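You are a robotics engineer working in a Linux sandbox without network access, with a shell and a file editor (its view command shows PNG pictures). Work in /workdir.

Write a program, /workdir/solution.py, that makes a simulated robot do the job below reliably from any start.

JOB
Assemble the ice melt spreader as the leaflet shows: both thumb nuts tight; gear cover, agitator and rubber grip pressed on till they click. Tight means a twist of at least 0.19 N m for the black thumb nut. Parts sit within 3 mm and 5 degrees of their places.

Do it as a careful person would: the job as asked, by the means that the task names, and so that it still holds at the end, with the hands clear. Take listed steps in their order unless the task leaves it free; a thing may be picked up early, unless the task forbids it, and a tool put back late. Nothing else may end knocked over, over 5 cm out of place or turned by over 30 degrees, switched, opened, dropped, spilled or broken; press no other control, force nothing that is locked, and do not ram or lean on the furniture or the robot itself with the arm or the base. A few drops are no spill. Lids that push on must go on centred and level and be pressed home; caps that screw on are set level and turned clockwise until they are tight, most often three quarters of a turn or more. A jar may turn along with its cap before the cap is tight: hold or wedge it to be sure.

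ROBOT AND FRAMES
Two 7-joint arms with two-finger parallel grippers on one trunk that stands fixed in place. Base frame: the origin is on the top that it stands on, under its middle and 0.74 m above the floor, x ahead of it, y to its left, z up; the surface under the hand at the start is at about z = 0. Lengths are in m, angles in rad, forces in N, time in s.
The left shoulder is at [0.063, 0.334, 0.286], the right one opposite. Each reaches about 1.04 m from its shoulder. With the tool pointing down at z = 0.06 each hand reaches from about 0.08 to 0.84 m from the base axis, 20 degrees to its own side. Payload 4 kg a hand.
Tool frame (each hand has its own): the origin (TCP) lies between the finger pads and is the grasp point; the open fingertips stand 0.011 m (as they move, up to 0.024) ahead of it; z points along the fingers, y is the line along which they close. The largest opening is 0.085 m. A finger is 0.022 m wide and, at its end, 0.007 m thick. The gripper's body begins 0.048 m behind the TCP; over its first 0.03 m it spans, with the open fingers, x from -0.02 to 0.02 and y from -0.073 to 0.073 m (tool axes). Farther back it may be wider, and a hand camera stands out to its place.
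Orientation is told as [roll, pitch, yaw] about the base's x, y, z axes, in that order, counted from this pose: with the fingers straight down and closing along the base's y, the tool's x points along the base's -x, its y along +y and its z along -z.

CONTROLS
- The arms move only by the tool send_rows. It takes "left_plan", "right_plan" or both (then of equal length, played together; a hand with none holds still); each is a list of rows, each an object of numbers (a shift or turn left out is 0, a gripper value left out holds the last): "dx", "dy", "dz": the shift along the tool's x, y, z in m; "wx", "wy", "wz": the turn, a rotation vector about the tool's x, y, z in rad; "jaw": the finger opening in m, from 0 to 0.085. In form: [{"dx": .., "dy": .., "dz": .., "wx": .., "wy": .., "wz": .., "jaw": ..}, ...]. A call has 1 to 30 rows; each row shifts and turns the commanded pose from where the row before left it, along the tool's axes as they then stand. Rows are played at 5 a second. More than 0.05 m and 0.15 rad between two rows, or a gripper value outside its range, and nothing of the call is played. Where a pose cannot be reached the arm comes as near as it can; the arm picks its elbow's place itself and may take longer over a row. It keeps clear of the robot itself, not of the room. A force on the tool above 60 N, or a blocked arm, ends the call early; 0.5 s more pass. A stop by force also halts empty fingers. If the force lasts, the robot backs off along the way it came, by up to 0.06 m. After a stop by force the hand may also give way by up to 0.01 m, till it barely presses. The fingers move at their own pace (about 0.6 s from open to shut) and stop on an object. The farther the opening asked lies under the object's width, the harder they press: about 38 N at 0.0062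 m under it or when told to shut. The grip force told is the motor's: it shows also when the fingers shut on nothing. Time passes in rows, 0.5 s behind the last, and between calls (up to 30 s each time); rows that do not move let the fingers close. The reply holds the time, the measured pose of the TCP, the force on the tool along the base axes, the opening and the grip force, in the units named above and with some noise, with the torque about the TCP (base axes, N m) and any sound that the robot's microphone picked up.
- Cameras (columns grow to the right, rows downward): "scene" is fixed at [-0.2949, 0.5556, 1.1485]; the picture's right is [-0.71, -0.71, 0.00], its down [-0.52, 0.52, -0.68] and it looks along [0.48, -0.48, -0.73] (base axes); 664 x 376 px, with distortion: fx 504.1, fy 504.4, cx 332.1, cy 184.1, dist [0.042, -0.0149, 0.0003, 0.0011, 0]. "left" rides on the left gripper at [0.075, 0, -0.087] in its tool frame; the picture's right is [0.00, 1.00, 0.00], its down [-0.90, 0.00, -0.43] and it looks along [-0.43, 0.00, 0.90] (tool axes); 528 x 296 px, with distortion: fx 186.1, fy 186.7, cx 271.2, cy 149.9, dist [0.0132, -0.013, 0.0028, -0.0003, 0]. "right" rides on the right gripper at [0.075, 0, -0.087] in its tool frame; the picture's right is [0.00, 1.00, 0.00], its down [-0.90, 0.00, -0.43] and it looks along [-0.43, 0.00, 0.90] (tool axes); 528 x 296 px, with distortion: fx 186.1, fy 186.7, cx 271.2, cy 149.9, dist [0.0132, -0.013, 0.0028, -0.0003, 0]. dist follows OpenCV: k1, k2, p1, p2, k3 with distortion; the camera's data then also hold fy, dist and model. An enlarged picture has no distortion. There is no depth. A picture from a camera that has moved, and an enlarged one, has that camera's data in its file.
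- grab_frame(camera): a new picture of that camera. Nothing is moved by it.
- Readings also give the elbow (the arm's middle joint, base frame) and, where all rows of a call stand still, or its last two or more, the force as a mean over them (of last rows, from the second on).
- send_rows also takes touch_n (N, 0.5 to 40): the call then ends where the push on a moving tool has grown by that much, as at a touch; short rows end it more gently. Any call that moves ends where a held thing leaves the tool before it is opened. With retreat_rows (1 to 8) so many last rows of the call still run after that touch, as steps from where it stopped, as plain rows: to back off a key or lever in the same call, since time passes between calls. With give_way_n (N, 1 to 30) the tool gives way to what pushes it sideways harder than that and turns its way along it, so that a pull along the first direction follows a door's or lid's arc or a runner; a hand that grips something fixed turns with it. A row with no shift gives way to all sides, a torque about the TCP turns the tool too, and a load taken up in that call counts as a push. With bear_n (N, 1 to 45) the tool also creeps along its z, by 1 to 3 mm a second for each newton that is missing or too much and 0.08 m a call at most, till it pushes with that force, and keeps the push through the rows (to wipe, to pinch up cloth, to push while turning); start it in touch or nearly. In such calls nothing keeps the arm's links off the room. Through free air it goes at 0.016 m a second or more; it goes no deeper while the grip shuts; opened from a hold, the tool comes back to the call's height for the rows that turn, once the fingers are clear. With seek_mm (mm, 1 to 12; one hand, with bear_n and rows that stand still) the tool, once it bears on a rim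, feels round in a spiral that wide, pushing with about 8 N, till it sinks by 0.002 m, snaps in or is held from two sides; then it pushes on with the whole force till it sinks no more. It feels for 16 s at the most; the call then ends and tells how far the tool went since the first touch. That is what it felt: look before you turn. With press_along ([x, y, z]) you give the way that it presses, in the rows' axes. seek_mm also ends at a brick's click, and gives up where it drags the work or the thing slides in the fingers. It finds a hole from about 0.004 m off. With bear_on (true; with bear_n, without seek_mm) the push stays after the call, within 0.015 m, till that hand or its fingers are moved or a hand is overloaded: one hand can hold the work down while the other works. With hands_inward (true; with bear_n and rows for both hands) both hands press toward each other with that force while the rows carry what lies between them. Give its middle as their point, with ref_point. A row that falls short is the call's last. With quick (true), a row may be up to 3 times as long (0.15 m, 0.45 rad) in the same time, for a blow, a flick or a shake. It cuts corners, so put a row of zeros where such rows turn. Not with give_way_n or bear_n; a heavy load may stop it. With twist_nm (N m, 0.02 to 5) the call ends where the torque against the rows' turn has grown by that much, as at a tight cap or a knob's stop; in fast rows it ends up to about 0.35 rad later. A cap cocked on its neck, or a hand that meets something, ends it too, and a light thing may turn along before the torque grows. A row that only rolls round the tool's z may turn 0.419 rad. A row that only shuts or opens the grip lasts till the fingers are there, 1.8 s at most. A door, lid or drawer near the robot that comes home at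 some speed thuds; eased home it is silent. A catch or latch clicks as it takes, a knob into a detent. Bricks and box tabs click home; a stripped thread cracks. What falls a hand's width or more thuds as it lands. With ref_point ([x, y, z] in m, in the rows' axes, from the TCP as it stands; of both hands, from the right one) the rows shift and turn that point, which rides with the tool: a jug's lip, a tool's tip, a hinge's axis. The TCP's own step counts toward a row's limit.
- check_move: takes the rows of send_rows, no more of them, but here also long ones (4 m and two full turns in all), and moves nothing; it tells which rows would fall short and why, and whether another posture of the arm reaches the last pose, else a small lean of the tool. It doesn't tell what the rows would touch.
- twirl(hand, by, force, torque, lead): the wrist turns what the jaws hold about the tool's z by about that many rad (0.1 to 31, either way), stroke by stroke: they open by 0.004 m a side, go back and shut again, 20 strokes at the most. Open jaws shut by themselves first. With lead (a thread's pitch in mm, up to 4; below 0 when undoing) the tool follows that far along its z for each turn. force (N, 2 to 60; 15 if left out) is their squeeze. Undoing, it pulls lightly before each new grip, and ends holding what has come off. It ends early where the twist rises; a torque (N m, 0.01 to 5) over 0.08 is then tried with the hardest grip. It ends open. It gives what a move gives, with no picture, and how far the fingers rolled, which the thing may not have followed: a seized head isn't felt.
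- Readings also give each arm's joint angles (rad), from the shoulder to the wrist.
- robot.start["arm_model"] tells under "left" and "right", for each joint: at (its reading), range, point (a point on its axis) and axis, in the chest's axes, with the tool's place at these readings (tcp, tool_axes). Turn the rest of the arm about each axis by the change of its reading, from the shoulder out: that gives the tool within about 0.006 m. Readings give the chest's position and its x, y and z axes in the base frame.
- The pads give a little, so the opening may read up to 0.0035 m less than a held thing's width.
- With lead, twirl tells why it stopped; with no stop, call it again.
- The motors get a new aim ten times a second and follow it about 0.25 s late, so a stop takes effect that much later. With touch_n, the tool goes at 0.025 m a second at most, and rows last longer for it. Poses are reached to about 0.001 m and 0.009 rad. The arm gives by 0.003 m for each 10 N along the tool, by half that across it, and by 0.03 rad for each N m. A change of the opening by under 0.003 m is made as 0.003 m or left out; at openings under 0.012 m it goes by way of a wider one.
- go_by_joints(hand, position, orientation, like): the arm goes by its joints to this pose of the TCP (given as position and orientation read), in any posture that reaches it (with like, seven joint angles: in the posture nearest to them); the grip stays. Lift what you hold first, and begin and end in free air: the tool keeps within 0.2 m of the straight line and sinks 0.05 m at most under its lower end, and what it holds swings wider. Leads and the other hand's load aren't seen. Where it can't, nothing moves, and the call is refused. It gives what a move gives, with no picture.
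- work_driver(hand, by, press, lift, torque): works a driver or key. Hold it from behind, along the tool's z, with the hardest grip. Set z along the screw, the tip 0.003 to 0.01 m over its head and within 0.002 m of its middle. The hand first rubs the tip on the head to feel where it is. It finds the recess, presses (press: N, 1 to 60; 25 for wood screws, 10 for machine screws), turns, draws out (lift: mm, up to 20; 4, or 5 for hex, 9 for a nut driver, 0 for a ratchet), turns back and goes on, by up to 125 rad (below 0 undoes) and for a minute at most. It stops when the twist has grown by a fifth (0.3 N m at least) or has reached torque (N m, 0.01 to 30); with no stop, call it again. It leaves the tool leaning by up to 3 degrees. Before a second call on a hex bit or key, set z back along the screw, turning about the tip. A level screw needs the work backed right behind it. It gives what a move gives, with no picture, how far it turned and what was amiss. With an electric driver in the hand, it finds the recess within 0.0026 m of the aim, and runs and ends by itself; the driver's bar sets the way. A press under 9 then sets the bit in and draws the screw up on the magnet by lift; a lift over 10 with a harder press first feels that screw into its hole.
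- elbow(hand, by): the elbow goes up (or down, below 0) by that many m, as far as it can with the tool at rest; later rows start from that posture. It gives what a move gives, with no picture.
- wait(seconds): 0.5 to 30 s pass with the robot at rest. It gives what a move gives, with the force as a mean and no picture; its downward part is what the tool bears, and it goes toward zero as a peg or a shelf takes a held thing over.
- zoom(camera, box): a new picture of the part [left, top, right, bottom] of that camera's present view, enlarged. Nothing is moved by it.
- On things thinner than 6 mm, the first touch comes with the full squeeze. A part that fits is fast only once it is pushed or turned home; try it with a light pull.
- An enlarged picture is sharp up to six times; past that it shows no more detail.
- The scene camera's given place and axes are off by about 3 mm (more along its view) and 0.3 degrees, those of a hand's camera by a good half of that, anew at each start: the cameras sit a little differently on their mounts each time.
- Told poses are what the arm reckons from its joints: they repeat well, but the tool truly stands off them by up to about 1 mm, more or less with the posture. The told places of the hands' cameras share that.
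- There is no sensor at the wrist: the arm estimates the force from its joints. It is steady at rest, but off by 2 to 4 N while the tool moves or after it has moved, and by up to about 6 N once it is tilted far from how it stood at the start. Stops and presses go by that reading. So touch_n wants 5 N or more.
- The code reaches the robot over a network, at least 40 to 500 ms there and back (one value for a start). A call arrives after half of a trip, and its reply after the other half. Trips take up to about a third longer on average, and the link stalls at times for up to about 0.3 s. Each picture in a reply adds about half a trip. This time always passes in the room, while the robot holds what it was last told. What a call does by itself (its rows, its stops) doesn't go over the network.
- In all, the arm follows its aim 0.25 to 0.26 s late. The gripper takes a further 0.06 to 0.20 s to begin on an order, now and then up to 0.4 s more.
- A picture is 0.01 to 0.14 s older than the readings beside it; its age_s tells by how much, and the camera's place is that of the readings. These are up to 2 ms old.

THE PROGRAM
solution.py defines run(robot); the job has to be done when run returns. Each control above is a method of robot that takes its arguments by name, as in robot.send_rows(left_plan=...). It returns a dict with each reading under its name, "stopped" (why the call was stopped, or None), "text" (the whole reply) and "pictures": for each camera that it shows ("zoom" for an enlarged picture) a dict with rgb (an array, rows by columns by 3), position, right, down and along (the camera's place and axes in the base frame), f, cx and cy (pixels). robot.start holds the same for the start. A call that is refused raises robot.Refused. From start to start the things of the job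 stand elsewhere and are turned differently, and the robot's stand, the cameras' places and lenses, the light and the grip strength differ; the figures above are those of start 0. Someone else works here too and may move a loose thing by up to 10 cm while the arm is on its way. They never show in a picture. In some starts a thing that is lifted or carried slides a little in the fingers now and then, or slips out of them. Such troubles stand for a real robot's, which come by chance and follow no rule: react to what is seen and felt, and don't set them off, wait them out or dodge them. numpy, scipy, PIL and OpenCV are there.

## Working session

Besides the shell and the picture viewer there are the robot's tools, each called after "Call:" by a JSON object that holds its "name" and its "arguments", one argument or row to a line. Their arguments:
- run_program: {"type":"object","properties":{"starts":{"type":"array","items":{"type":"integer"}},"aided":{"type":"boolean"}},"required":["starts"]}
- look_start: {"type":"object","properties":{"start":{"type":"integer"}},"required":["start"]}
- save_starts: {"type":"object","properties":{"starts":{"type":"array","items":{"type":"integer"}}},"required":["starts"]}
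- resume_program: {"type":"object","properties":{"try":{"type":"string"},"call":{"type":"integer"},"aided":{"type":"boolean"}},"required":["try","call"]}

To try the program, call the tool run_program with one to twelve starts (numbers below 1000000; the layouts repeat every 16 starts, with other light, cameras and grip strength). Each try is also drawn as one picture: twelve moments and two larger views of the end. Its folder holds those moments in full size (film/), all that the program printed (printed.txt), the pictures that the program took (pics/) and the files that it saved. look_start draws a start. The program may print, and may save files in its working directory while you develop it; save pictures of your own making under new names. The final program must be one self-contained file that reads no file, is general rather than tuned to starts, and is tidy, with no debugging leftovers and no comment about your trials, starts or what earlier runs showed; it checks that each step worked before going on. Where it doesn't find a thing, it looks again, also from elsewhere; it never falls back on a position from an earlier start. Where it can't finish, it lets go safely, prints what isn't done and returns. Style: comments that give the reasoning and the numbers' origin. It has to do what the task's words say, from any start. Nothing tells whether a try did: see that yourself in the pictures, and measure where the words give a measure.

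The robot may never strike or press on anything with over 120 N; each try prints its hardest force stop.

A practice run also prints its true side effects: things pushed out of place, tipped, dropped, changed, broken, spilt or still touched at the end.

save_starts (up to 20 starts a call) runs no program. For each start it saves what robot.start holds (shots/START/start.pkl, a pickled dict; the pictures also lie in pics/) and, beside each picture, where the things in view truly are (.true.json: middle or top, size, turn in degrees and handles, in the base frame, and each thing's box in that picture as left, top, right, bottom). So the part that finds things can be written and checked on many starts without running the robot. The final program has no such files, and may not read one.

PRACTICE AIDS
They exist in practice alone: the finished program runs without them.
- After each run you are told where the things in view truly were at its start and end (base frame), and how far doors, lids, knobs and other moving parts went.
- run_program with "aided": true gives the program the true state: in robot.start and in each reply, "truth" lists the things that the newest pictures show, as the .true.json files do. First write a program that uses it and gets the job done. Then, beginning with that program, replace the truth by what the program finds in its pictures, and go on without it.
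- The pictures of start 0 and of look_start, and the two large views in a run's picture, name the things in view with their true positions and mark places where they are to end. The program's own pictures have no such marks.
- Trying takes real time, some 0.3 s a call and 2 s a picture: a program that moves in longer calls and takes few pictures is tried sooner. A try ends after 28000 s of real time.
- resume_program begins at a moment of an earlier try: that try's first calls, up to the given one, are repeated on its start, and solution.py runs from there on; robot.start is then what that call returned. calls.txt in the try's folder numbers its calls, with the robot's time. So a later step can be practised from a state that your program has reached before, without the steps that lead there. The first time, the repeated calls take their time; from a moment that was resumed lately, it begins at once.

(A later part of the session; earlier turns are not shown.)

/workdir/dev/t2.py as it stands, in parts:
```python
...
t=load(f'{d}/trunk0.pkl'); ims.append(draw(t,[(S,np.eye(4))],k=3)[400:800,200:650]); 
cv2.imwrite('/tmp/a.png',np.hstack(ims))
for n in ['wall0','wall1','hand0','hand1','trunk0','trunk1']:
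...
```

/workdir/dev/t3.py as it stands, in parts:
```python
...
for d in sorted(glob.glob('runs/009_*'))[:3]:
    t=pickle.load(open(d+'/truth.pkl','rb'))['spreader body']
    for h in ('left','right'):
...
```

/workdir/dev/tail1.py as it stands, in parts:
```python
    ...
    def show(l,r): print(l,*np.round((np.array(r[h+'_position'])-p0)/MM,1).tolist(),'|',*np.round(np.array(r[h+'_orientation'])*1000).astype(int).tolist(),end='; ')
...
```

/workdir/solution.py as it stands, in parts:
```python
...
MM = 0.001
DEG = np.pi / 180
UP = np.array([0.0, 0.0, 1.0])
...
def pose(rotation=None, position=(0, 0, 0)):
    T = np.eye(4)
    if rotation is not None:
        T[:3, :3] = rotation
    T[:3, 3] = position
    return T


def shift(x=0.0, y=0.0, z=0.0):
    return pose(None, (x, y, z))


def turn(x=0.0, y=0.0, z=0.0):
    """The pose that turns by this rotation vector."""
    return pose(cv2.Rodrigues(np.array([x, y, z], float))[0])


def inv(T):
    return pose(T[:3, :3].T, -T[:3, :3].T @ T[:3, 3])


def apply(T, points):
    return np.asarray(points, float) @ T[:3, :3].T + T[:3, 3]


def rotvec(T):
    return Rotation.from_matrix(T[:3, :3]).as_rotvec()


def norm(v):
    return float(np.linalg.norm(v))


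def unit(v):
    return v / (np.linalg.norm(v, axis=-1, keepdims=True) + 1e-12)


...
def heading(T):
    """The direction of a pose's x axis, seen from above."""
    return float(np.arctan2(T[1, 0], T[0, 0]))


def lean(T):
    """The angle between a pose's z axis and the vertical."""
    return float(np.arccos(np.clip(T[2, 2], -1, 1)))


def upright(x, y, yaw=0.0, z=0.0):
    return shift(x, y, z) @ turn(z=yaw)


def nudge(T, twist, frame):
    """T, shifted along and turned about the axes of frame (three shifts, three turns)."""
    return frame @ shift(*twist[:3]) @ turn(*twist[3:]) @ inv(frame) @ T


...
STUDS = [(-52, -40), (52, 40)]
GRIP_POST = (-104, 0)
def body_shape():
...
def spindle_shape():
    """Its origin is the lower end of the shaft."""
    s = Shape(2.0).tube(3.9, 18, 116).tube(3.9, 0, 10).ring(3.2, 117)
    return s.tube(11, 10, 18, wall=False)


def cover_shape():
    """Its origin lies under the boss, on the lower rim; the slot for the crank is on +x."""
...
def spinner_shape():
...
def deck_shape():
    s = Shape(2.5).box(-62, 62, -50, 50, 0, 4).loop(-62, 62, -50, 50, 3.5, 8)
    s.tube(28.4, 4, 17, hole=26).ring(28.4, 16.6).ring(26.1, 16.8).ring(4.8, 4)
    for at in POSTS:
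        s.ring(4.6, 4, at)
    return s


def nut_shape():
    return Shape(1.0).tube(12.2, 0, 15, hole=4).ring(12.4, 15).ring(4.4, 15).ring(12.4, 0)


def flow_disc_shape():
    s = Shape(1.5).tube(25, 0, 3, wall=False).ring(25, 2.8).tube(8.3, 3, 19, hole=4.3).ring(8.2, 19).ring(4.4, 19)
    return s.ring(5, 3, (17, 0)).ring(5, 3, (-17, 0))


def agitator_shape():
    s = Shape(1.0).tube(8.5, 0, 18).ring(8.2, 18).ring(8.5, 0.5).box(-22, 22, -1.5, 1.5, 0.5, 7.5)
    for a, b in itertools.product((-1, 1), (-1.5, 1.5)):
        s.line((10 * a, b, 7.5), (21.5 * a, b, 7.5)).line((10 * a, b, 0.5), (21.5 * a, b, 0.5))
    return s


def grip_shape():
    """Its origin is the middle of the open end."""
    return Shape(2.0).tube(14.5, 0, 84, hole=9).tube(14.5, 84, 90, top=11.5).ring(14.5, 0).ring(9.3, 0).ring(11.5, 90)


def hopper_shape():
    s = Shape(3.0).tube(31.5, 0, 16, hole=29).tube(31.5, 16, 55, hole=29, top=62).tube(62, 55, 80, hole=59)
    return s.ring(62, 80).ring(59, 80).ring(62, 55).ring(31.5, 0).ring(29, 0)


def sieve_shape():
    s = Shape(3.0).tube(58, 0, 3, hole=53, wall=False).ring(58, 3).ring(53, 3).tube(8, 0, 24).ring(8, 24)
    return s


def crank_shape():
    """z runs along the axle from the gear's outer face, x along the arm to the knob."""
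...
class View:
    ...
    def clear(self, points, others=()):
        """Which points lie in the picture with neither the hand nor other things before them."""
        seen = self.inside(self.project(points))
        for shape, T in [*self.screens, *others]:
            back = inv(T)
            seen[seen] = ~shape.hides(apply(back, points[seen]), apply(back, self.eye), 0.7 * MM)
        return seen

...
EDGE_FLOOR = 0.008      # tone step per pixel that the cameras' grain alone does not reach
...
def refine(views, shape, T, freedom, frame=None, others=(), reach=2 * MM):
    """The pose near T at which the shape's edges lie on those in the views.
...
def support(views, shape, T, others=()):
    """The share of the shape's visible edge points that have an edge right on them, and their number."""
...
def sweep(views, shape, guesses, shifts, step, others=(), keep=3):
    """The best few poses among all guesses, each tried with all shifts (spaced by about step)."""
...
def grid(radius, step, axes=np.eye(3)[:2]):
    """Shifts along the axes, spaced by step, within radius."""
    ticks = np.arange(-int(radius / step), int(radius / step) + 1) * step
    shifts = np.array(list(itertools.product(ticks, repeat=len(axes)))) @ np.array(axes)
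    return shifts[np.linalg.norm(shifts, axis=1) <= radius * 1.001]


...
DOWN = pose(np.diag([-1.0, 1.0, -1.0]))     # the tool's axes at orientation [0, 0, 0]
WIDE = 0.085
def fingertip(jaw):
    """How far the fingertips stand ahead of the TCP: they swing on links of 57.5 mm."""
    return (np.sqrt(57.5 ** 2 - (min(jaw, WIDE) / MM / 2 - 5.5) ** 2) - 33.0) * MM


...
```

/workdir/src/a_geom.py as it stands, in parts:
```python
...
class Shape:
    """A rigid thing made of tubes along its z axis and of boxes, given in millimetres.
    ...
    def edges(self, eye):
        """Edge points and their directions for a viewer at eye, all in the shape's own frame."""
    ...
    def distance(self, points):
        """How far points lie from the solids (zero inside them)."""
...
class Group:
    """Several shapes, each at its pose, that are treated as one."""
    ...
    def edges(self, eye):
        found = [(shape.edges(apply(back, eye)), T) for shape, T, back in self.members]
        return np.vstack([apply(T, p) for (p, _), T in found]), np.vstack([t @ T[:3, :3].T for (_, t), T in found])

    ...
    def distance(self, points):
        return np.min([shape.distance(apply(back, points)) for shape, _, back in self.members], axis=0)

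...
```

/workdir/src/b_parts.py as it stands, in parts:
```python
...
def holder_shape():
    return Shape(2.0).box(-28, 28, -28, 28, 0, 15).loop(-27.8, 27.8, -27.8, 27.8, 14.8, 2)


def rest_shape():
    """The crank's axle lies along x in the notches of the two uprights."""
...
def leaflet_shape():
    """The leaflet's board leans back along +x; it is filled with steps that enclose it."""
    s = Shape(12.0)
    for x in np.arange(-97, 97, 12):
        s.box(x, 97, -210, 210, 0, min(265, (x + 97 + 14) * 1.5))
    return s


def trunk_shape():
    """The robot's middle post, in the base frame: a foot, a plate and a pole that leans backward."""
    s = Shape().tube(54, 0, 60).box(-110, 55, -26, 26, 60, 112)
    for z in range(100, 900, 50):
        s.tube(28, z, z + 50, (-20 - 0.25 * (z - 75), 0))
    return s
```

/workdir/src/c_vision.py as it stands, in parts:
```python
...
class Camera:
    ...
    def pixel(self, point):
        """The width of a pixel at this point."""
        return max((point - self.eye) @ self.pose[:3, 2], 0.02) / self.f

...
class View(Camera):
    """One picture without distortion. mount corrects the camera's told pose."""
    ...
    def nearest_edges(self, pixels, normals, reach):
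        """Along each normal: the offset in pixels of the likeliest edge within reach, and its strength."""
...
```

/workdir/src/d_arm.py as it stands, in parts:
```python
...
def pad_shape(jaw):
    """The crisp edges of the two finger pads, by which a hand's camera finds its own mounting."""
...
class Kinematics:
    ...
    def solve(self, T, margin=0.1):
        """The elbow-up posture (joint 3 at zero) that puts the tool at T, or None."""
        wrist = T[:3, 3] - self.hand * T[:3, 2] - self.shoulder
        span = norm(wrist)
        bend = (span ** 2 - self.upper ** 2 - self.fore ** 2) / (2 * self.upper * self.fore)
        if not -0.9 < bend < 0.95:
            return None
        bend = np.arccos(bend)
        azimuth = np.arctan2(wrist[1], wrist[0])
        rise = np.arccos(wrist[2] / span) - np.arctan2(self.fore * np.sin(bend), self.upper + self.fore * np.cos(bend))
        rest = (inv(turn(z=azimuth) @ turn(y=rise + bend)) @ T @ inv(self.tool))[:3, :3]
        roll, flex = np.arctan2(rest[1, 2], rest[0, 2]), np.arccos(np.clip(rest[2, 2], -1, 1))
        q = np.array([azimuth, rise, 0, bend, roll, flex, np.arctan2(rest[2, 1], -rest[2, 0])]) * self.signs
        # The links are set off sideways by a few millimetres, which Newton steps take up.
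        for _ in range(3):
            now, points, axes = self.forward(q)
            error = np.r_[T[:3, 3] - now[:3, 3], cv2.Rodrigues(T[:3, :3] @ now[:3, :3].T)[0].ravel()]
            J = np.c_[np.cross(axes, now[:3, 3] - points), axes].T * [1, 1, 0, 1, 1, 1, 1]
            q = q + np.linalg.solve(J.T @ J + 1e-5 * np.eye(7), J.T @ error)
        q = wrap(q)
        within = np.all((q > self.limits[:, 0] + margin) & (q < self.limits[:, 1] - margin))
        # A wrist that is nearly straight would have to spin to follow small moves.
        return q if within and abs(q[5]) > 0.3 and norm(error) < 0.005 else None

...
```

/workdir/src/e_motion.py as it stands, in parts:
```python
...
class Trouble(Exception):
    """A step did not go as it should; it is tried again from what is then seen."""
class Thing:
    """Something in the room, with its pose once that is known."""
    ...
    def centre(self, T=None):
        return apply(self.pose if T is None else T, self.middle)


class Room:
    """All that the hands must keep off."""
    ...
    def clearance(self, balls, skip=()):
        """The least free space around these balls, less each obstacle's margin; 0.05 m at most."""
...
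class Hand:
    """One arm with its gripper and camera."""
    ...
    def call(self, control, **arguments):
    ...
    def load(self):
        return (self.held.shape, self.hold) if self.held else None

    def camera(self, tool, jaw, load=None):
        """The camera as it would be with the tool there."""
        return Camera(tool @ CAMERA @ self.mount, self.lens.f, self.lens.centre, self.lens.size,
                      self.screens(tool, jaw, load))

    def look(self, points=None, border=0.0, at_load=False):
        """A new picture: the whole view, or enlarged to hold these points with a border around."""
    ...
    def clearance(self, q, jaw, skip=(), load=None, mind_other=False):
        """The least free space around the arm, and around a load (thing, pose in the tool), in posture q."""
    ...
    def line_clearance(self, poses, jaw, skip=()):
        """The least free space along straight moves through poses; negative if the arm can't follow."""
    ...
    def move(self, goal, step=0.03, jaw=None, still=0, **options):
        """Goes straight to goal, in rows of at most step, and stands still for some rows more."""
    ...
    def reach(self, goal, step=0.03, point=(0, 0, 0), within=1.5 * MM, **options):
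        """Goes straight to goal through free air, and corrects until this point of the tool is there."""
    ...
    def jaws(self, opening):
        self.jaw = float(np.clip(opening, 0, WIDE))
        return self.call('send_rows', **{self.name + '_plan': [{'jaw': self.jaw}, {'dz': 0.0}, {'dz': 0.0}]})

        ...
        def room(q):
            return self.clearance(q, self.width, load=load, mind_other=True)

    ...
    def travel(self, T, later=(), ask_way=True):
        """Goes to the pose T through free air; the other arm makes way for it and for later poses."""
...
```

```bash
cd /workdir; cat > src/f_table.py <<'EOF'


# ---------------------------------------------------------------- how each part is taken

PAD = 11 * MM       # half the width of a finger


class Part(Thing):
    """A part that stands on the table and is taken from above by a round hub.

    seat is its pose in the body's frame; it looks the same again after a turn by period (0: after
    any turn). width is the hub's, tips the fingertips' height on the part, and guide the height
    above its seat at which it first meets its shaft or post (all in millimetres)."""

    # How far a fit may move it from the guess: it stands level, on a table known to a millimetre.
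    freedom = (3 * MM, 3 * MM, 0.7 * MM, 0.004, 0.004, 0.1)
    tilts = (0, 15, -15, 30, -30, 45, -45)

    def __init__(self, name, shape, seat, period, width, tips, guide, clicks=False):
        super().__init__(name, shape)
        self.seat, self.period, self.clicks = seat, period * DEG, clicks
        self.width, self.tips, self.guide = width * MM, tips * MM, guide * MM
        self.opening = min(self.width + 18 * MM, WIDE)
        self.fitted = None      # its pose in the body's frame once it is in

    def pinch(self, tilt):
        """The tool's pose on a vertical hub at the origin. A tilted pad grips with its low corner."""
        T = turn(y=tilt) @ DOWN
        tip, side = fingertip(self.width), -np.sign(T[2, 0])
        contact, corner = apply(T, [(side * PAD * abs(np.sin(tilt)), 0, tip - 5 * MM), (side * PAD, 0, tip)])
        return shift(-contact[0], 0, self.tips - corner[2]) @ T

    def grasps(self):
        """Poses of the tool in the part's frame, each with a cost."""
        return [(turn(z=yaw) @ self.pinch(tilt * DEG), abs(tilt) / 15)
                for tilt in self.tilts for yaw in np.arange(24) * 15 * DEG]

    def seats(self):
        """The poses in the body's frame that all count as its seat."""
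        return [self.seat @ turn(z=a) for a in np.arange(0, 2 * np.pi - 1e-6, self.period or 15 * DEG)]

    def fit_frame(self, T):
        return shift(*self.centre(T))


class Hopper(Part):
    """It is wider than the jaws open, so they pinch the wall of its rim."""

    def grasps(self):
        return [(turn(z=yaw) @ shift(y=side * 60.5 * MM) @ self.pinch(tilt * DEG), abs(tilt) / 15)
                for tilt in self.tilts[:5] for side in (-1, 1) for yaw in np.arange(24) * 15 * DEG]


class Crank(Part):
    """It is taken by the flat sides of its arm: anywhere else the hand would meet the body's posts."""

    freedom = (3 * MM, 3 * MM, 1.5 * MM, 0.05, 0.05, 0.1)

    def grasps(self):
        found = []
        for tilt, side in itertools.product((0, 10, 20, 30, 40), (1, -1)):
            # With side 1 the camera looks down on the gear. The pad's corner stays 3 mm off the fork.
            T = turn(y=(90 + tilt) * DEG) @ turn(z=np.pi * (side < 0))
            corner = apply(T, (side * PAD, 0, fingertip(self.width)))
            found.append((shift(*(np.array([14, 0, 58.5]) * MM - corner)) @ T, abs(tilt - 20) / 15 + 2 * (side < 0)))
        return found


class Grip(Part):
    """It lies on its side (its x axis down) and has to stand, so the tool leans halfway at both ends."""

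    freedom = (3 * MM, 3 * MM, 0.7 * MM, 0.01, 0.01, 0.1)

    def grasps(self):
        found = []
        for tilt, along, side in itertools.product((45, 35, 55, 25, 65, 0), (62, 50), (1, -1)):
            T = turn(y=(90 + tilt) * DEG) @ turn(z=np.pi * (side < 0))
            corner = apply(T, (-side * PAD, 0, fingertip(self.width)))
            middle = corner[2] - PAD * (tilt == 0)
            found.append((shift(11.5 * MM - corner[0], 0, along * MM - middle) @ T,
                          abs(tilt - 45) / 10 + (62 - along) / 20 + (side < 0)))
        return found


def part_list():
    """The parts in the leaflet's order."""

    def at(z, xy=(0, 0)):
        return shift(xy[0] * MM, xy[1] * MM, z * MM)

    return [
        Part('gear spindle', spindle_shape(), at(25), 0, 8, 92, 10),
        Crank('gear crank', crank_shape(), at(50, (15.25, 0)) @ turn(y=90 * DEG), 360, 11, 0, 8),
        Part('gear cover', cover_shape(), at(46), 360, 22, 28.3, 72, clicks=True),
        Part('spinner disc', spinner_shape(), at(83), 90, 20, 12.5, 59),
        Part('hopper deck', deck_shape(), at(110), 180, 57, 6.5, 32),
        *[Part('black thumb nut', nut_shape(), at(114, stud), 0, 25, 3, 8) for stud in STUDS],
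        Part('flow disc', flow_disc_shape(), at(114) @ turn(z=0), 180, 16.6, 8, 28),
        Part('agitator', agitator_shape(), at(133), 180, 16.8, 9, 9, clicks=True),
        Grip('rubber grip', grip_shape(), at(25, GRIP_POST), 0, 28, 0, 87, clicks=True),
        Hopper('hopper', hopper_shape(), at(114), 0, 3, 65, 13),
        Part('lump sieve', sieve_shape(), at(172), 30, 15.6, 8, 22),
    ]
EOF
cat > src/g_steps.py <<'EOF'


# ---------------------------------------------------------------- taking a part and putting it in

HOVER = 0.09        # the hand's height over a grasp when it takes its first close look
SURE = 0.5          # share of its edges that a shape must show to count as seen


def raised(T, height):
    return shift(z=height) @ T


def spun(T, angle, centre):
    """T, turned about the vertical through centre."""
    return nudge(T, (0, 0, 0, 0, 0, angle), shift(*centre))


def locate(views, shape, T, freedom, frame, radius, spins=(0.0,), others=()):
    """The best fit within radius of T, as (share of edges seen, pose). frame gives a pose's pivot."""
    step = max(radius / 8, 1.5 * MM)
    guesses = [spun(T, angle, frame(T)[:3, 3]) for angle in spins]
    best = (0.0, T)
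    for guess in [T] + sweep(views, shape, guesses, grid(radius, step), step, others, keep=2):
        fit = refine(views, shape, guess, freedom, frame(guess), others, max(step, 2 * MM))
        share, count = support(views, shape, fit, others)
        best = max(best, (share * count / (count + 5), fit), key=lambda entry: entry[0])
    return best


def strain(hand, q):
    """A cost for postures near the ends of the joints' ranges, or with the arm stretched or folded."""
    free = np.minimum(q - hand.arm.limits[:, 0], hand.arm.limits[:, 1] - q)
    return float(6 * np.sum(np.maximum(0.6 - free, 0) ** 2) + 0.5 * (abs(q[3]) - 1.7) ** 2)


class Bench:
    """The two hands and the spreader's parts."""

    def __init__(self, robot):
        self.robot, self.room = robot, Room()
        self.hands = [Hand(robot, name, self.room) for name in ('left', 'right')]
        self.hands[0].other, self.hands[1].other = self.hands[::-1]
        self.body, self.parts = Thing('spreader body', body_shape()), part_list()
        self.holder, self.rest = Thing('spindle holder', holder_shape()), Thing('crank rest', rest_shape())
        self.leaflet = Thing('spreader leaflet', leaflet_shape(), 12 * MM)
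        trunk = Thing('trunk', trunk_shape(), 10 * MM)
        trunk.pose = np.eye(4)
        self.room.things += [self.body, *self.parts, self.holder, self.rest, self.leaflet, trunk]

    # -- the assembly

    def mounted(self):
        return [part for part in self.parts if part.fitted is not None]

    def assembly(self, without=None):
        return Group([(self.body.shape, np.eye(4))] + [(p.shape, p.fitted) for p in self.mounted() if p is not without])

    def set_body(self, T):
        self.body.pose = T
        for part in self.mounted():
            part.pose = T @ part.fitted

    def around(self, thing, radius=0.2):
        """The things that may hide this one."""
        return [(other.shape, other.pose) for other in self.room.things
                if other is not thing and other.pose is not None and norm(other.centre() - thing.centre()) < radius]

    def fit_body(self, views, radius=5 * MM, extra=()):
        """Finds the assembly anew in close views. The table's height is free, as each posture errs."""
        share, T = locate(views, self.assembly(), self.body.pose, (3 * MM, 3 * MM, 1 * MM, 0.003, 0.003, 0.03),
                          lambda T: T @ shift(z=0.06), radius, np.array([0, -1, 1]) * radius / 0.1, extra)
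        note('body', share, T, self.body.pose, views, self.assembly(), extra)  # DEV
        if share < SURE * 0.8:
            raise Trouble('the spreader body is not where it was')
        self.set_body(T)

    def look_at_body(self, hand, point):
        """A picture of the whole assembly, and a closer one of the place around point."""
        outline = apply(self.body.pose, self.assembly().outline())
        return [hand.look(outline, 5 * MM), hand.look(point, 30 * MM)]

    def fit_spindle(self, views):
        """The spindle stands loose in its bushing, so its lean is measured for itself."""
        spindle = self.parts[0]
        others = [(self.assembly(spindle), self.body.pose)]
        pivot = self.body.pose @ shift(z=30 * MM)
        fits = []
        for x, y in grid(0.05, 0.025)[:, :2] if len(self.mounted()) < 3 else [(0, 0)]:
            guess = nudge(self.body.pose @ spindle.seat, (0, 0, 0, x, y, 0), pivot)
            T = refine(views, spindle.shape, guess, (0.2 * MM, 0.2 * MM, 0.3 * MM, 0.02, 0.02, 0), pivot, others)
            fits.append((support(views, spindle.shape, T, others)[0], T))
        share, T = max(fits, key=lambda fit: fit[0])
        note('spindle', share, T, self.body.pose @ spindle.seat, views, spindle.shape, others, (0, 0, 0.117))  # DEV
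        if share > SURE:
            spindle.pose, spindle.fitted = T, inv(self.body.pose) @ T

    # -- planning

    def over_seat(self, part, seat):
        """How far above its seat a part passes over the whole assembly."""
        top = self.assembly().outline()[:, 2].max()
        return top + 12 * MM - apply(seat, part.outline)[:, 2].min()

    def put_room(self, hand, part, seat, grasp):
        put = self.body.pose @ seat @ grasp
        return hand.line_clearance([raised(put, self.over_seat(part, seat) + 0.02), put], part.width + 8 * MM, [part])

    def plan(self, part):
        """The hand, the grasp and the seat with which the part goes in most comfortably."""
        options = []
        for hand in self.hands:
            solve = functools.lru_cache(None)(lambda key, arm=hand.arm: arm.solve(np.reshape(key, (4, 4)), 0.2))
            for grasp, cost in part.grasps():
                take = hand.arm.solve(part.pose @ grasp, 0.2)
                for seat in part.seats() if take is not None else []:
                    put = solve(tuple(np.round(self.body.pose @ seat @ grasp, 4).ravel()))
                    if put is not None:
                        options.append((cost + 0.5 * strain(hand, take) + strain(hand, put), hand, grasp, seat))
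        best, known = (np.inf, None, None, None), {}
        for cost, hand, grasp, seat in sorted(options, key=lambda option: option[0]):
            if cost > best[0]:
                break
            take, put = part.pose @ grasp, self.body.pose @ seat @ grasp
            keys = [(hand.name, np.round(T, 3).tobytes()) for T in (take, put)]
            if keys[0] not in known:
                known[keys[0]] = hand.line_clearance([raised(take, HOVER), take], part.opening, [part])
            if known[keys[0]] < 0:
                continue
            if keys[1] not in known:
                known[keys[1]] = self.put_room(hand, part, seat, grasp)
            if known[keys[1]] >= 0:
                cost += sum(max(0.0, 1 - known[key] / 0.008) for key in keys)
                best = min(best, (cost, hand, grasp, seat), key=lambda option: option[0])
        return best[1:]

    # -- taking

    def fit_part(self, part, views, radius):
        spins = np.array([0, -1, 1]) * radius / 0.08 if part.period or isinstance(part, Grip) else (0.0,)
        others = self.around(part)
        share, T = locate(views, part.shape, part.pose, part.freedom, part.fit_frame, radius, spins, others)
        note(part.name, share, T, part.pose, views, part.shape, others)  # DEV
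        if share < SURE:
            raise Trouble(f'the {part.name} is not where it was')
        part.pose = T

    def take(self, hand, part, grasp):
        hand.travel(raised(part.pose @ grasp, HOVER), [part.pose @ grasp])
        views = []
        for height, radius in ((HOVER, 14 * MM), (0.035, 4 * MM), (0.0, 2 * MM)):
            if height == HOVER:
                hand.jaws(part.opening)
            elif height > 0:
                hand.reach(raised(part.pose @ grasp, height))
            else:
                hand.reach(part.pose @ grasp, step=4 * MM, within=0.8 * MM, touch_n=8)
            views = views[-1:] + [hand.look(apply(part.pose, part.outline), radius + 4 * MM)]
            self.fit_part(part, views, radius)
        hand.jaws(max(part.width - 8 * MM, 0))
        say(f'width {hand.width / MM:.1f} of {part.width / MM:.1f}')  # DEV
        hold = inv(hand.tool) @ part.pose
        # The fingers bring what they grip to their middle.
        hand.held, hand.hold = part, shift(y=-(hold @ grasp)[1, 3]) @ hold
        hand.move(raised(hand.aim, 0.02), step=5 * MM)
        hand.move(raised(hand.aim, HOVER - 0.02))
        part.pose = None
        self.fit_hold(hand)

    def fit_hold(self, hand):
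        """Measures how the part sits in the fingers."""
        part = hand.held
        views = [hand.look(apply(hand.tool @ hand.hold, part.outline), 6 * MM, at_load=True)]
        before = hand.tool @ hand.hold
        pads = hand.tool @ shift(z=fingertip(hand.width) - 5 * MM)
        T = refine(views, part.shape, before, (0.5 * MM, 0.3 * MM, 0.5 * MM, 0.01, 0.015, 0.03), pads)
        share = support(views, part.shape, T)[0]
        note('hold', share, T, before, views, part.shape, (), axes=hand.tool)  # DEV
        hand.hold = inv(hand.tool) @ T

    # -- putting in

    def target(self, part, seat):
        """The point on the assembly that the part meets first."""
        return apply(self.body.pose, seat[:3, 3] + part.guide * UP + 24 * MM * UP * (part.name == 'gear cover'))

    def viewpoint(self, hand, part, seat):
        """A pose near the one over the seat from which the camera sees past the part in the hand."""
        over = raised(self.body.pose @ seat @ inv(hand.hold), self.over_seat(part, seat))
        spot = self.target(part, seat)
        ring = spot + grid(12 * MM, 4 * MM)
        toward = unit((spot - hand.camera(over, hand.width).eye) * (1, 1, 0))
        across = np.cross(UP, toward)
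        options = []
        for ahead, side, up in itertools.product((0, 0.02, 0.04, 0.06, 0.08), (0, -0.03, 0.03), (0.005, 0.03, 0.06)):
            T = shift(*(ahead * toward + side * across + up * UP)) @ over
            seen = hand.camera(T, hand.width, hand.load()).clear(ring).mean()
            options.append((0.3 * (1 - seen) + ahead + 1.5 * abs(side) + up, T))
        for _, T in sorted(options, key=lambda option: option[0]):
            q = hand.arm.solve(T, 0.15)
            if q is not None and hand.clearance(q, hand.width, load=(part, hand.hold)) > 4 * MM:
                return T
        raise Trouble(f'there is no room to look at the place of the {part.name}')

    def bring(self, hand, part, seat):
        """Carries the part to just above its guide, measuring both on the way. Gives its goal there."""
        hand.travel(self.viewpoint(hand, part, seat), [self.body.pose @ seat @ inv(hand.hold)])
        views = self.look_at_body(hand, self.target(part, seat))
        self.fit_body(views, 12 * MM)
        on_spindle = norm(seat[:2, 3]) < MM and 0 < len(self.mounted()) < 9
        if on_spindle:
            self.fit_spindle(views)
        self.fit_hold(hand)
        hand.reach(raised(self.body.pose @ seat @ inv(hand.hold), self.over_seat(part, seat)))
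        if self.over_seat(part, seat) > part.guide + 0.03:
            hand.reach(raised(self.body.pose @ seat @ inv(hand.hold), part.guide + 0.02 + 0.02 * on_spindle))
        views += self.look_at_body(hand, self.target(part, seat))
        self.fit_body(views, 2 * MM)
        entry = raised(self.body.pose @ seat, part.guide)
        if on_spindle:
            self.fit_spindle(views)
            entry[:2, 3] = apply(self.parts[0].pose, (0, 0, 117 * MM))[:2]
        return entry

    def height(self, hand, seat):
        """How far the part in the hand is above its seat."""
        return (hand.tool @ hand.hold)[2, 3] - (self.body.pose @ seat)[2, 3]

    def lower(self, hand, T, force=6, step=1.5 * MM):
        """Lowers the part toward the pose T till it is there or touches. Tells whether it touched."""
        return bool(hand.move(T @ inv(hand.hold), step=step, touch_n=force)['stopped'])

    def put_in(self, hand, part, seat):
        entry = self.bring(hand, part, seat)
        goal = self.body.pose @ seat
        hand.reach(raised(entry, 4 * MM) @ inv(hand.hold), point=hand.hold[:3, 3], within=0.45 * MM)
        touched = self.lower(hand, raised(entry, -min(6 * MM, part.guide)))
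        say(f'entry touched {touched} height {self.height(hand, seat) / MM:.1f}')  # DEV
        if not touched and part.guide > 0.03:
            touched = self.lower(hand, raised(goal, 18 * MM), step=3 * MM)
            say(f'slide touched {touched} height {self.height(hand, seat) / MM:.1f}')  # DEV
        if not touched:
            touched = self.lower(hand, raised(goal, -6 * MM))
            say(f'seat touched {touched} height {self.height(hand, seat) / MM:.1f}')  # DEV
        if part.clicks:
            hand.move(hand.aim, still=10, bear_n=30, press_along=(-UP @ hand.tool[:3, :3]).tolist())
            say(f'pressed height {self.height(hand, seat) / MM:.1f}')  # DEV
        if 'nut' in part.name:
            hand.call('twirl', hand=hand.name, by=15, force=20, torque=0.3, lead=1.25)
            hand.aim = hand.tool
            say(f'twirled height {self.height(hand, seat) / MM:.1f}')  # DEV
        hand.jaws(part.width + 8 * MM)
        part.fitted = seat
        part.pose, hand.held = goal, None
        hand.move(raised(hand.aim, 0.01), step=5 * MM)
        hand.move(raised(hand.aim, self.over_seat(part, seat) * 0 + 0.075), jaw=None)
        hand.jaws(WIDE)

    def check(self, hand, part):
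        views = self.look_at_body(hand, part.centre())
        self.fit_body(views)
        others = [(self.assembly(part), self.body.pose)]
        T = refine(views, part.shape, part.pose, (1 * MM, 1 * MM, 2 * MM, 0.02, 0.02, 0.05), part.fit_frame(part.pose), others, 3 * MM)
        share = support(views, part.shape, T, others)[0]
        note('check', share, T, part.pose, views, part.shape, others, axes=self.body.pose)  # DEV

    def install(self, part):
        hand, grasp, seat = self.plan(part)
        if hand is None:
            raise Trouble(f'no hand can bring the {part.name} to its place')
        say(f'== {part.name}: {hand.name}, tilt {np.degrees(lean(part.pose @ grasp @ DOWN)):.0f}')  # DEV
        self.take(hand, part, grasp)
        self.put_in(hand, part, seat)
        self.check(hand, part)


def calibrate(hand):
    """Finds how the camera truly sits on the hand, from the fingers that it sees."""
    pads = pad_shape(hand.width)
    hand.mount = np.eye(4)
    views = [hand.look(apply(hand.tool, (0, side * 0.045, -0.008)), 0.018) for side in (-1, 1)]
    for view in views:
        view.screens = []
    eye = views[0].told
    guess = sweep(views, pads, [hand.tool], grid(7 * MM, 0.7 * MM, np.eye(3)), 0.7 * MM)[0]
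    T = refine(views, pads, guess, (2 * MM,) * 3 + (0.004,) * 3, eye, reach=1 * MM)
    hand.mount = inv(eye) @ hand.tool @ inv(T) @ eye
    note('pads', support(views, pads, T)[0], T, hand.tool, views, pads, ())  # DEV
    return support(views, pads, T)[0] > SURE
EOF
cat > dev/hooks.py <<'EOF'


import pickle, os, time, traceback
LOG = open('log.txt', 'w')
STATE = dict(calls=0, pics=0, truth={}, notes=0)
def say(*a):
    print(*a); print(*a, file=LOG, flush=True)
def f1(v, k=1/MM, n=1):
    return ' '.join(('%.' + str(n) + 'f') % (x * k) for x in np.ravel(v))
def trace(hand, control, arguments, reply):
    STATE['calls'] += 1
    opts = {k: (np.round(v, 2).tolist() if isinstance(v, list) else v) for k, v in arguments.items() if not k.endswith('_plan') and k not in ('position', 'orientation', 'like', 'hand')}
    extra = {k: v for k, v in reply.items() if not k.startswith(('left_', 'right_', 'chest')) and k not in ('t', 'text', 'pictures', 'truth', 'stopped')}
    print(f"  [{STATE['calls']}] t{reply['t']:.0f} {hand.name[0]} {control} {opts or ''} p {f1(hand.tool[:3,3])} F {f1(hand.force,1,0)} Tz {reply[hand.name+'_torque'][2]:.2f} w {hand.width/MM:.1f} {reply['stopped'] or ''} {extra or ''}", file=LOG, flush=True)
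def keep(view, picture):
    STATE['pics'] += 1; STATE['calls'] += 1
    view.number = STATE['pics']
def note(label, share, T, before, views, shape, others, point=(0, 0, 0), axes=np.eye(4)):
    STATE['notes'] += 1
    d = (apply(T, point) - apply(before, point)) @ axes[:3, :3]; r = rotvec(T @ inv(before)) @ axes[:3, :3]
    print(f"n{STATE['notes']} {label} s{share:.2f} d {f1(d)} r {f1(r, 1/DEG)}", file=LOG, flush=True)
    vs = [dict(rgb=cv2.imencode('.png', v.rgb)[1], pose=v.pose, told=v.told, f=v.f, centre=v.centre, screens=[(pack(s), t) for s, t in v.screens]) for v in views]
    pickle.dump(dict(label=label, T=T, before=before, views=vs, shape=pack(shape), others=[(pack(s), t) for s, t in others], axes=axes), open(f"n{STATE['notes']}.pkl", 'wb'))
def pack(s):
    if isinstance(s, Group): return [(pack(m), T) for m, T, _ in s.members]
    return {k: v for k, v in s.__dict__.items() if 'tags' not in k}
def truth_pose(t):
    x, y, z = t['centre']; yaw = t['yaw'] * DEG; n = t['name']
    if n == 'spreader body': return upright(x, y, yaw) @ shift(.026)
    if n == 'gear cover': return upright(x, y, yaw) @ shift(-.0075)
    if n == 'gear spindle': return upright(x, y, yaw, .005)
    if n == 'rubber grip': return upright(x, y, yaw, .0145) @ turn(y=90 * DEG) @ shift(0, 0, -.045)
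    if n == 'gear crank': return upright(x, y, yaw, z) @ turn(y=(90 - t['tilt']) * DEG) @ shift(-.0115, 0, -.046)
    if n == 'spreader leaflet': return upright(x, y, yaw + 90 * DEG)
    return upright(x, y, yaw)
def seed(bench, truth):
    truth = list(truth)
    for thing in bench.room.things:
        for t in truth:
            if t['name'] == thing.name and thing.pose is None:
                thing.pose = truth_pose(t); truth.remove(t); break
    L = bench.leaflet.pose
    if L is not None:
        a = round(heading(L) / (np.pi / 4)) * np.pi / 4
        bench.room.wall = upright(*L[:2, 3], a) @ shift(.12)
EOF
cat > dev/tail2.py <<'EOF'
def run(robot):
    bench = Bench(robot)
    seed(bench, robot.start['truth'])
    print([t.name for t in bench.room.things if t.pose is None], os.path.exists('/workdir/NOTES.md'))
    for hand in bench.hands:
        calibrate(hand); say(f1(hand.mount[:3, 3]), f1(rotvec(hand.mount), 1 / DEG, 2))
    try:
        for part in bench.parts[:4]:
            bench.install(part)
    except Trouble as e:
        say('TROUBLE', e)
EOF
cat > dev/build.sh <<'EOF'
#!/bin/bash
# build.sh tail.py : the sources plus a development tail
cd /workdir; cat src/[a-y]_*.py dev/hooks.py $1 > solution.py; python3 -m py_compile solution.py && echo built
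EOF
cat > dev/off.py <<'EOF'
# offline: planning on the saved starts
import pickle,glob,sys,os,json,time
os.chdir('/tmp')
for _f in sorted(glob.glob('/workdir/src/[a-y]_*.py'))+['/workdir/dev/hooks.py']: exec(compile(open(_f).read(),_f,'exec'))
class Fake:
    Refused=KeyError
    def __init__(s,n): s.start=pickle.load(open(f'/workdir/shots/{n}/start.pkl','rb'))
def truths(n):
    out=[]
    for c in ('scene','left','right'):
        for t in json.load(open(f'/workdir/shots/{n}/pics/000_{c}.true.json'))['things']:
            if not any(u['name']==t['name'] and u['centre']==t['centre'] for u in out): out.append(t)
    return out
def bench_at(n):
    b=Bench(Fake(n)); seed(b,truths(n)); return b
EOF
cat > dev/t4.py <<'EOF'
exec(open('/workdir/dev/off.py').read())
for n in map(int,sys.argv[1:]):
    b=bench_at(n); t0=time.time(); print(n,end=': ')
    for p in b.parts:
        if p.pose is None: print(p.name.split()[-1],'?',end=' | ')
        else:
            h,g,s=b.plan(p)
            print(p.name.split()[-1], 'NONE' if h is None else f"{h.name[0]}{np.degrees(lean(p.pose@g@DOWN)):.0f}",end=' | ')
        p.fitted=p.seat; p.pose=b.body.pose@p.seat
    print('%.0fs'%(time.time()-t0))
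EOF
python3 dev/t4.py 0 1 2
```

```text
0: spindle l0 | crank NONE | cover l0 | disc r0 | deck l0 | nut l0 | nut r45 | disc l0 | agitator l0 | grip NONE | hopper r0 | sieve r15 | 6s
1: spindle r0 | crank NONE | cover r0 | disc l15 | deck l0 | nut r0 | nut r0 | disc r0 | agitator l0 | grip l45 | hopper r0 | sieve r15 | 8s
2: spindle l0 | crank r1 | cover l0 | disc r0 | deck r0 | nut l0 | nut l0 | disc l0 | agitator r0 | grip r45 | hopper r0 | sieve r0 | 6s
```

```bash
cd /workdir; cat > dev/t5.py <<'EOF'
exec(open('/workdir/dev/off.py').read())
n,k=int(sys.argv[1]),int(sys.argv[2])
b=bench_at(n)
for p in b.parts[:k]: p.fitted=p.seat; p.pose=b.body.pose@p.seat
p=b.parts[k]; print(np.round(p.pose,3))
def why(h,T,jaw):
    q=h.arm.solve(T,0.2)
    if q is None: return 'noIK'
    _,balls=h.balls(q,jaw); out=[]
    for t in b.room.things:
        if t.pose is None or t is p: continue
        bb=balls[9:] if t is h.column else balls
        d=t.shape.distance(apply(inv(t.pose),bb[:,:3]))-bb[:,3]-t.margin
        out.append((d.min(),t.name))
    return '%.1f %s (%.1f)'%(min(out)[0]/MM,min(out)[1],h.clearance(q,jaw,[p])/MM)
for h in b.hands:
    for g,c in p.grasps()[:int(sys.argv[3])]:
        print(h.name,'%.1f'%c,'take',why(h,p.pose@g,p.opening),'| put',why(h,b.body.pose@p.seat@g,p.width+8*MM))
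EOF
python3 dev/t5.py 0 1 10; python3 dev/t5.py 1 1 10;  python3 dev/t5.py 0 9 8
```

```text
[[-0.262 -0.682 -0.683  0.297]
 [ 0.244 -0.731  0.637 -0.409]
 [-0.934  0.     0.358  0.019]
 [ 0.     0.     0.     1.   ]]
left 1.3 take noIK | put -5.9 gear spindle (-5.9)
left 3.3 take noIK | put 2.1 spreader body (2.1)
left 0.7 take noIK | put noIK
left 2.7 take noIK | put noIK
left 0.0 take 30.2 spreader body (27.9) | put noIK
left 2.0 take 30.2 spreader body (27.9) | put noIK
left 0.7 take 15.8 spreader body (15.8) | put noIK
left 2.7 take 15.8 spreader body (15.8) | put noIK
left 1.3 take 5.2 spreader body (5.2) | put noIK
left 3.3 take 5.2 spreader body (5.2) | put noIK
right 1.3 take noIK | put noIK
right 3.3 take noIK | put noIK
right 0.7 take noIK | put noIK
right 2.7 take noIK | put noIK
right 0.0 take noIK | put noIK
right 2.0 take noIK | put noIK
right 0.7 take noIK | put noIK
right 2.7 take noIK | put noIK
right 1.3 take noIK | put noIK
right 3.3 take noIK | put noIK
[[ 0.     0.998  0.07   0.508]
 [-0.     0.07  -0.998 -0.218]
 [-1.     0.     0.     0.049]
 [ 0.     0.     0.     1.   ]]
left 1.3 take noIK | put -5.9 gear spindle (-5.9)
left 3.3 take noIK | put -1.5 spreader leaflet (-1.5)
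left 0.7 take noIK | put 2.7 spreader body (2.7)
left 2.7 take noIK | put -22.7 spreader leaflet (-22.7)
left 0.0 take noIK | put -10.5 spreader leaflet (-10.5)
left 2.0 take noIK | put -32.0 spreader leaflet (-32.0)
left 0.7 take noIK | put noIK
left 2.7 take noIK | put noIK
left 1.3 take noIK | put noIK
left 3.3 take noIK | put noIK
right 1.3 take 3.3 crank rest (3.3) | put -5.9 gear spindle (-5.9)
right 3.3 take 3.3 crank rest (3.3) | put -1.5 spreader leaflet (-1.5)
right 0.7 take 4.0 crank rest (4.0) | put noIK
right 2.7 take 4.0 crank rest (4.0) | put -22.7 spreader leaflet (-22.7)
right 0.0 take 4.6 crank rest (4.6) | put noIK
right 2.0 take 4.6 crank rest (4.6) | put -32.0 spreader leaflet (-32.0)
right 0.7 take 5.0 crank rest (5.0) | put noIK
right 2.7 take -9.1 hopper (-9.1) | put -32.0 spreader leaflet (-32.0)
right 1.3 take -6.7 hopper (-6.7) | put noIK
right 3.3 take -22.0 hopper (-22.0) | put noIK
[[ 0.     1.     0.017  0.215]
 [-0.     0.017 -1.    -0.104]
 [-1.     0.     0.     0.014]
 [ 0.     0.     0.     1.   ]]
left 0.0 take noIK | put 7.2 spreader body (7.2)
left 1.0 take noIK | put 7.2 spreader body (7.2)
left 0.6 take noIK | put 7.2 spreader body (7.2)
left 1.6 take noIK | put noIK
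left 1.0 take noIK | put 7.2 spreader body (7.2)
left 2.0 take -10.9 spinner disc (-10.9) | put noIK
left 1.6 take noIK | put 7.2 spreader body (7.2)
left 2.6 take -10.9 spinner disc (-10.9) | put noIK
right 0.0 take noIK | put 7.2 spreader body (7.2)
right 1.0 take noIK | put 7.2 spreader body (7.2)
right 0.6 take noIK | put 7.2 spreader body (7.2)
right 1.6 take noIK | put 7.2 spreader body (7.2)
right 1.0 take noIK | put 7.2 spreader body (7.2)
right 2.0 take noIK | put noIK
right 1.6 take noIK | put 7.2 spreader body (7.2)
right 2.6 take noIK | put noIK
```

```bash
cd /workdir; cat > /tmp/t.py <<'EOF'
exec(open('/workdir/dev/off.py').read())
b=bench_at(0)
for h in b.hands:
    a=h.arm; print(h.name,a.limits.tolist(),a.shoulder,a.upper,a.fore,a.hand,a.signs)
p=b.parts[1]
for h in b.hands:
  lim=h.arm.limits.copy(); h.arm.limits=lim*0+[-9,9]
  for g,c in p.grasps()[:6]:
    print(h.name,[None if q is None else np.round(q,2).tolist() for q in (h.arm.solve(p.pose@g),h.arm.solve(b.body.pose@p.seat@g))])
for n in range(16):
    b=bench_at(n); B=b.body.pose
    print(n,'body',f1(B[:2,3],n=0),'yaw %.0f'%(heading(B)/DEG),'| crank',None if b.parts[1].pose is None else f1(b.parts[1].pose[:3,3],n=0)+' dir %.0f'%(np.arctan2(*b.parts[1].pose[1::-1,2])/DEG),'| leaflet',f1(b.leaflet.pose[:2,3],n=0),'%.0f'%(heading(b.leaflet.pose)/DEG))
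EOF
python3 /tmp/t.py
```

```text
left [[-3.05433, 3.05433], [-2.19911, 2.19911], [-3.05433, 3.05433], [0.03491, 2.53073], [-3.05433, 3.05433], [-2.04204, 2.04204], [-3.05433, 3.05433]] [0.0598 0.3298 0.2858] 0.4207852798627357 0.3143061731871546 0.3095005684894683 [-1.  1.  1.  1.  1.  1.  1.]
right [[-3.05433, 3.05433], [-2.19911, 2.19911], [-3.05433, 3.05433], [0.03491, 2.53073], [-3.05433, 3.05433], [-2.04204, 2.04204], [-3.05433, 3.05433]] [ 0.0598 -0.3302  0.2858] 0.4207643956162586 0.31429314605975645 0.3095011122205913 [ 1.  1. -1.  1. -1.  1. -1.]
left [None, [1.2, 1.14, 0.0, 0.73, -0.0, 1.27, -2.74]]
left [None, [1.2, 1.14, 0.0, 0.73, -0.0, 1.27, 0.4]]
left [None, None]
left [None, None]
left [[1.3, 1.32, 0.0, 0.35, -0.01, 1.49, -0.55], None]
left [[1.3, 1.32, 0.0, 0.35, -0.01, 1.49, 2.59], None]
right [[-0.4, 0.54, 0.0, 2.34, -0.22, 0.61, -0.15], None]
right [[-0.39, 0.54, 0.0, 2.34, -0.22, 0.61, 2.99], None]
right [[-0.31, 0.45, 0.0, 2.5, -0.22, 0.38, -0.23], [-0.14, 0.43, 0.0, 2.49, -0.62, 0.3, 2.28]]
right [[-0.31, 0.45, 0.0, 2.5, -0.22, 0.38, 2.92], [-0.15, 0.43, 0.0, 2.49, -0.62, 0.3, -0.86]]
right [None, [-0.36, 0.5, 0.0, 2.46, -0.87, 0.44, 2.73]]
right [None, [-0.36, 0.5, 0.0, 2.46, -0.87, 0.44, -0.41]]
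0 body 308 -222 yaw -92 | crank 297 -409 19 dir 137 | leaflet 633 -212 0
1 body 456 -110 yaw 8 | crank 508 -218 49 dir -86 | leaflet 666 -36 -1
2 body 354 -160 yaw 136 | crank 405 -371 19 dir 31 | leaflet 526 64 43
3 body 368 252 yaw 114 | crank 399 -160 19 dir 107 | leaflet 671 138 0
4 body 246 -233 yaw -72 | crank 306 -403 17 dir -95 | leaflet 618 -143 4
5 body 461 -204 yaw -7 | crank 320 -385 19 dir 149 | leaflet 682 -164 0
6 body 367 301 yaw -4 | crank 587 -83 17 dir 82 | leaflet 661 266 2
7 body 386 -217 yaw 46 | crank 441 -409 19 dir 32 | leaflet 507 81 40
8 body 413 -103 yaw 60 | crank 618 -120 49 dir -42 | leaflet 530 138 45
9 body 379 -66 yaw 4 | crank 366 -352 19 dir -153 | leaflet 674 -100 0
10 body 392 -193 yaw -109 | crank 246 -244 19 dir 175 | leaflet 663 -104 0
11 body 428 152 yaw 118 | crank 442 -9 49 dir -69 | leaflet 667 135 1
12 body 273 -100 yaw 66 | crank 332 -426 19 dir -139 | leaflet 523 60 46
13 body 291 -299 yaw 3 | crank 236 -395 19 dir 179 | leaflet 671 -313 4
14 body 322 -170 yaw -34 | crank 420 -529 19 dir -141 | leaflet 555 29 45
15 body 156 184 yaw 121 | crank 287 -152 19 dir 106 | leaflet 572 150 -2
```

```bash
cd /workdir; python3 - <<'EOF'
import re
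s=open('src/d_arm.py').read()
s=s.replace("""        within = np.all((q > self.limits[:, 0] + margin) & (q < self.limits[:, 1] - margin))
""","""        # The elbow's bend does not depend on where the robot puts the elbow, so it needs less margin.
        margin = margin * np.array([1, 1, 1, 0.3, 1, 1, 1])
        within = np.all((q > self.limits[:, 0] + margin) & (q < self.limits[:, 1] - margin))
""")
open('src/d_arm.py','w').write(s)
EOF
dev/build.sh dev/tail2.py
cat > dev/show.py <<'EOF'
# show.py rundir cols scale n1[:view] n2 ... : draws the fits noted in a run
import pickle,glob,sys,os
for _f in sorted(glob.glob('/workdir/src/[a-y]_*.py')): exec(compile(open(_f).read(),_f,'exec'))
def unpack(p):
    if isinstance(p,list): return Group([(unpack(m),T) for m,T in p])
    s=Shape(); s.__dict__.update(p); s.tags=[None]*len(s.points); return s
def load_note(d,n):
    N=pickle.load(open(f'{d}/n{n}.pkl','rb')); V=[]
    for v in N['views']:
        T=v['told']; pic=dict(right=T[:3,0],down=T[:3,1],along=T[:3,2],position=T[:3,3],rgb=cv2.imdecode(v['rgb'],1),f=v['f'],cx=v['centre'][0]+.5,cy=v['centre'][1]+.5)
        V.append(View(pic,inv(T)@v['pose'],[(unpack(s),t) for s,t in v['screens']]))
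    N['views']=V; N['shape']=unpack(N['shape']); N['others']=[(unpack(s),t) for s,t in N['others']]
    return N
def draw(v,items,others=(),k=1,g=0.7,label=''):
    im=cv2.resize((255*(v.rgb[:,:,::-1]/255.)**g).astype(np.uint8),(int(528*k),int(296*k)),interpolation=cv2.INTER_CUBIC if k>=1 else cv2.INTER_AREA)
    kk=k*528/v.size[0]
    for sh,T in items:
        p,px,n=v.edges(sh,T,others)
        if len(p)==0: continue
        off,st=v.nearest_edges(px,n,2.5)
        for q,o,s in zip(px,off,st):
            good=s>EDGE_FLOOR and abs(o)<max(1,0.5*MM/v.pixel(T[:3,3]))
            cv2.circle(im,tuple(np.round(((q+0.5)*kk-0.5)*16).astype(int)),int(16*0.55*k**0.5),(0,255,0) if good else (0,0,255),-1,cv2.LINE_AA,4)
    cv2.putText(im,label,(3,12),0,0.42,(0,255,255),1)
    return im
def sheet(ims,cols,out='/tmp/a.png'):
    ims=list(ims)
    while len(ims)%cols: ims.append(ims[0]*0)
    cv2.imwrite(out,np.vstack([np.hstack(ims[i:i+cols]) for i in range(0,len(ims),cols)]))
def rundir(a):
    return a if '/' in a else sorted(glob.glob('/workdir/runs/*_start'+a))[-1]
if __name__=='__main__' and len(sys.argv)>4:
    d=rundir(sys.argv[1]); ims=[]
    for a in sys.argv[4:]:
        n,_,i=a.partition(':'); N=load_note(d,n)
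        for v in ([N['views'][int(i)]] if i else N['views']):
            ims.append(draw(v,[] if os.environ.get('RAW') else [(N['shape'],N['T'])],N['others'],float(sys.argv[3]),label=f"n{n} {N['label']}"))
    sheet(ims,int(sys.argv[2]))
EOF
```

```text
built
```

Call:
{"name": "run_program", "arguments": {
  "starts": [2],
  "aided": true
}}

```text
start 2: the program ran to its end; ended at 206 s after 136 calls; force stops 0; side effects: none; picture: runs/012_start2/film.png
truly, at the start (base frame, m): spreader body middle [0.373, -0.178, 0.061], turned 136.0 degrees; gear spindle middle [0.338, 0.029, 0.064], turned -47.0 degrees; gear crank middle [0.445, -0.347, 0.025], turned 31.0 degrees; spinner disc middle [0.071, 0.172, 0.011], turned -86.0 degrees; hopper deck middle [0.218, 0.238, 0.009], turned 158.0 degrees; flow disc middle [0.075, -0.097, 0.01], turned -39.0 degrees; hopper middle [0.688, -0.429, 0.04], turned 83.0 degrees; lump sieve middle [0.49, -0.629, 0.012], turned 161.0 degrees; gear cover middle [0.217, -0.021, 0.018], turned 88.0 degrees; black thumb nut middle [0.099, -0.188, 0.008], turned 57.0 degrees; black thumb nut middle [0.142, -0.063, 0.008], turned 25.0 degrees; agitator middle [0.369, -0.409, 0.009], turned -137.0 degrees; rubber grip middle [0.219, -0.361, 0.015], turned 10.0 degrees; spreader leaflet middle [0.526, 0.064, 0.133], turned -47.0 degrees; spindle holder middle [0.338, 0.029, 0.008], turned -47.0 degrees; crank rest middle [0.606, -0.238, 0.027], turned -45.0 degrees
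truly, at the end (base frame, m): spreader body middle [0.373, -0.178, 0.061], turned 135.0 degrees; gear spindle middle [0.355, -0.16, 0.084], turned 136.0 degrees; gear crank middle [0.312, -0.117, 0.038], turned 136.0 degrees; spinner disc middle [0.355, -0.159, 0.097], turned 51.0 degrees; hopper deck middle [0.218, 0.238, 0.009], turned 158.0 degrees; flow disc middle [0.075, -0.097, 0.01], turned -39.0 degrees; hopper middle [0.688, -0.429, 0.04], turned 83.0 degrees; lump sieve middle [0.49, -0.629, 0.012], turned 161.0 degrees; gear cover middle [0.35, -0.155, 0.068], turned 135.0 degrees; black thumb nut middle [0.099, -0.188, 0.008], turned 57.0 degrees; black thumb nut middle [0.142, -0.063, 0.008], turned 25.0 degrees; agitator middle [0.369, -0.409, 0.009], turned -137.0 degrees; rubber grip middle [0.219, -0.361, 0.015], turned 10.0 degrees; spreader leaflet middle [0.526, 0.064, 0.133], turned -47.0 degrees; spindle holder middle [0.338, 0.031, 0.008], turned -46.0 degrees; crank rest middle [0.606, -0.238, 0.027], turned -45.0 degrees
[] True
0.6 -0.3 -0.8 0.05 0.04 0.01
0.9 0.0 0.6 0.03 0.05 0.03
== gear spindle: left, tilt 0
width 8.0 of 8.0
entry touched False height 4.2
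seat touched True height 1.1
== gear crank: right, tilt 1
width 14.1 of 11.0
entry touched False height 2.5
seat touched True height 1.3
== gear cover: left, tilt 0
width 21.1 of 22.0
entry touched False height 66.2
slide touched False height 18.5
seat touched True height 10.0
pressed height 1.7
== spinner disc: right, tilt 0
width 19.2 of 20.0
entry touched False height 53.2
slide touched False height 18.4
seat touched True height 2.7
```

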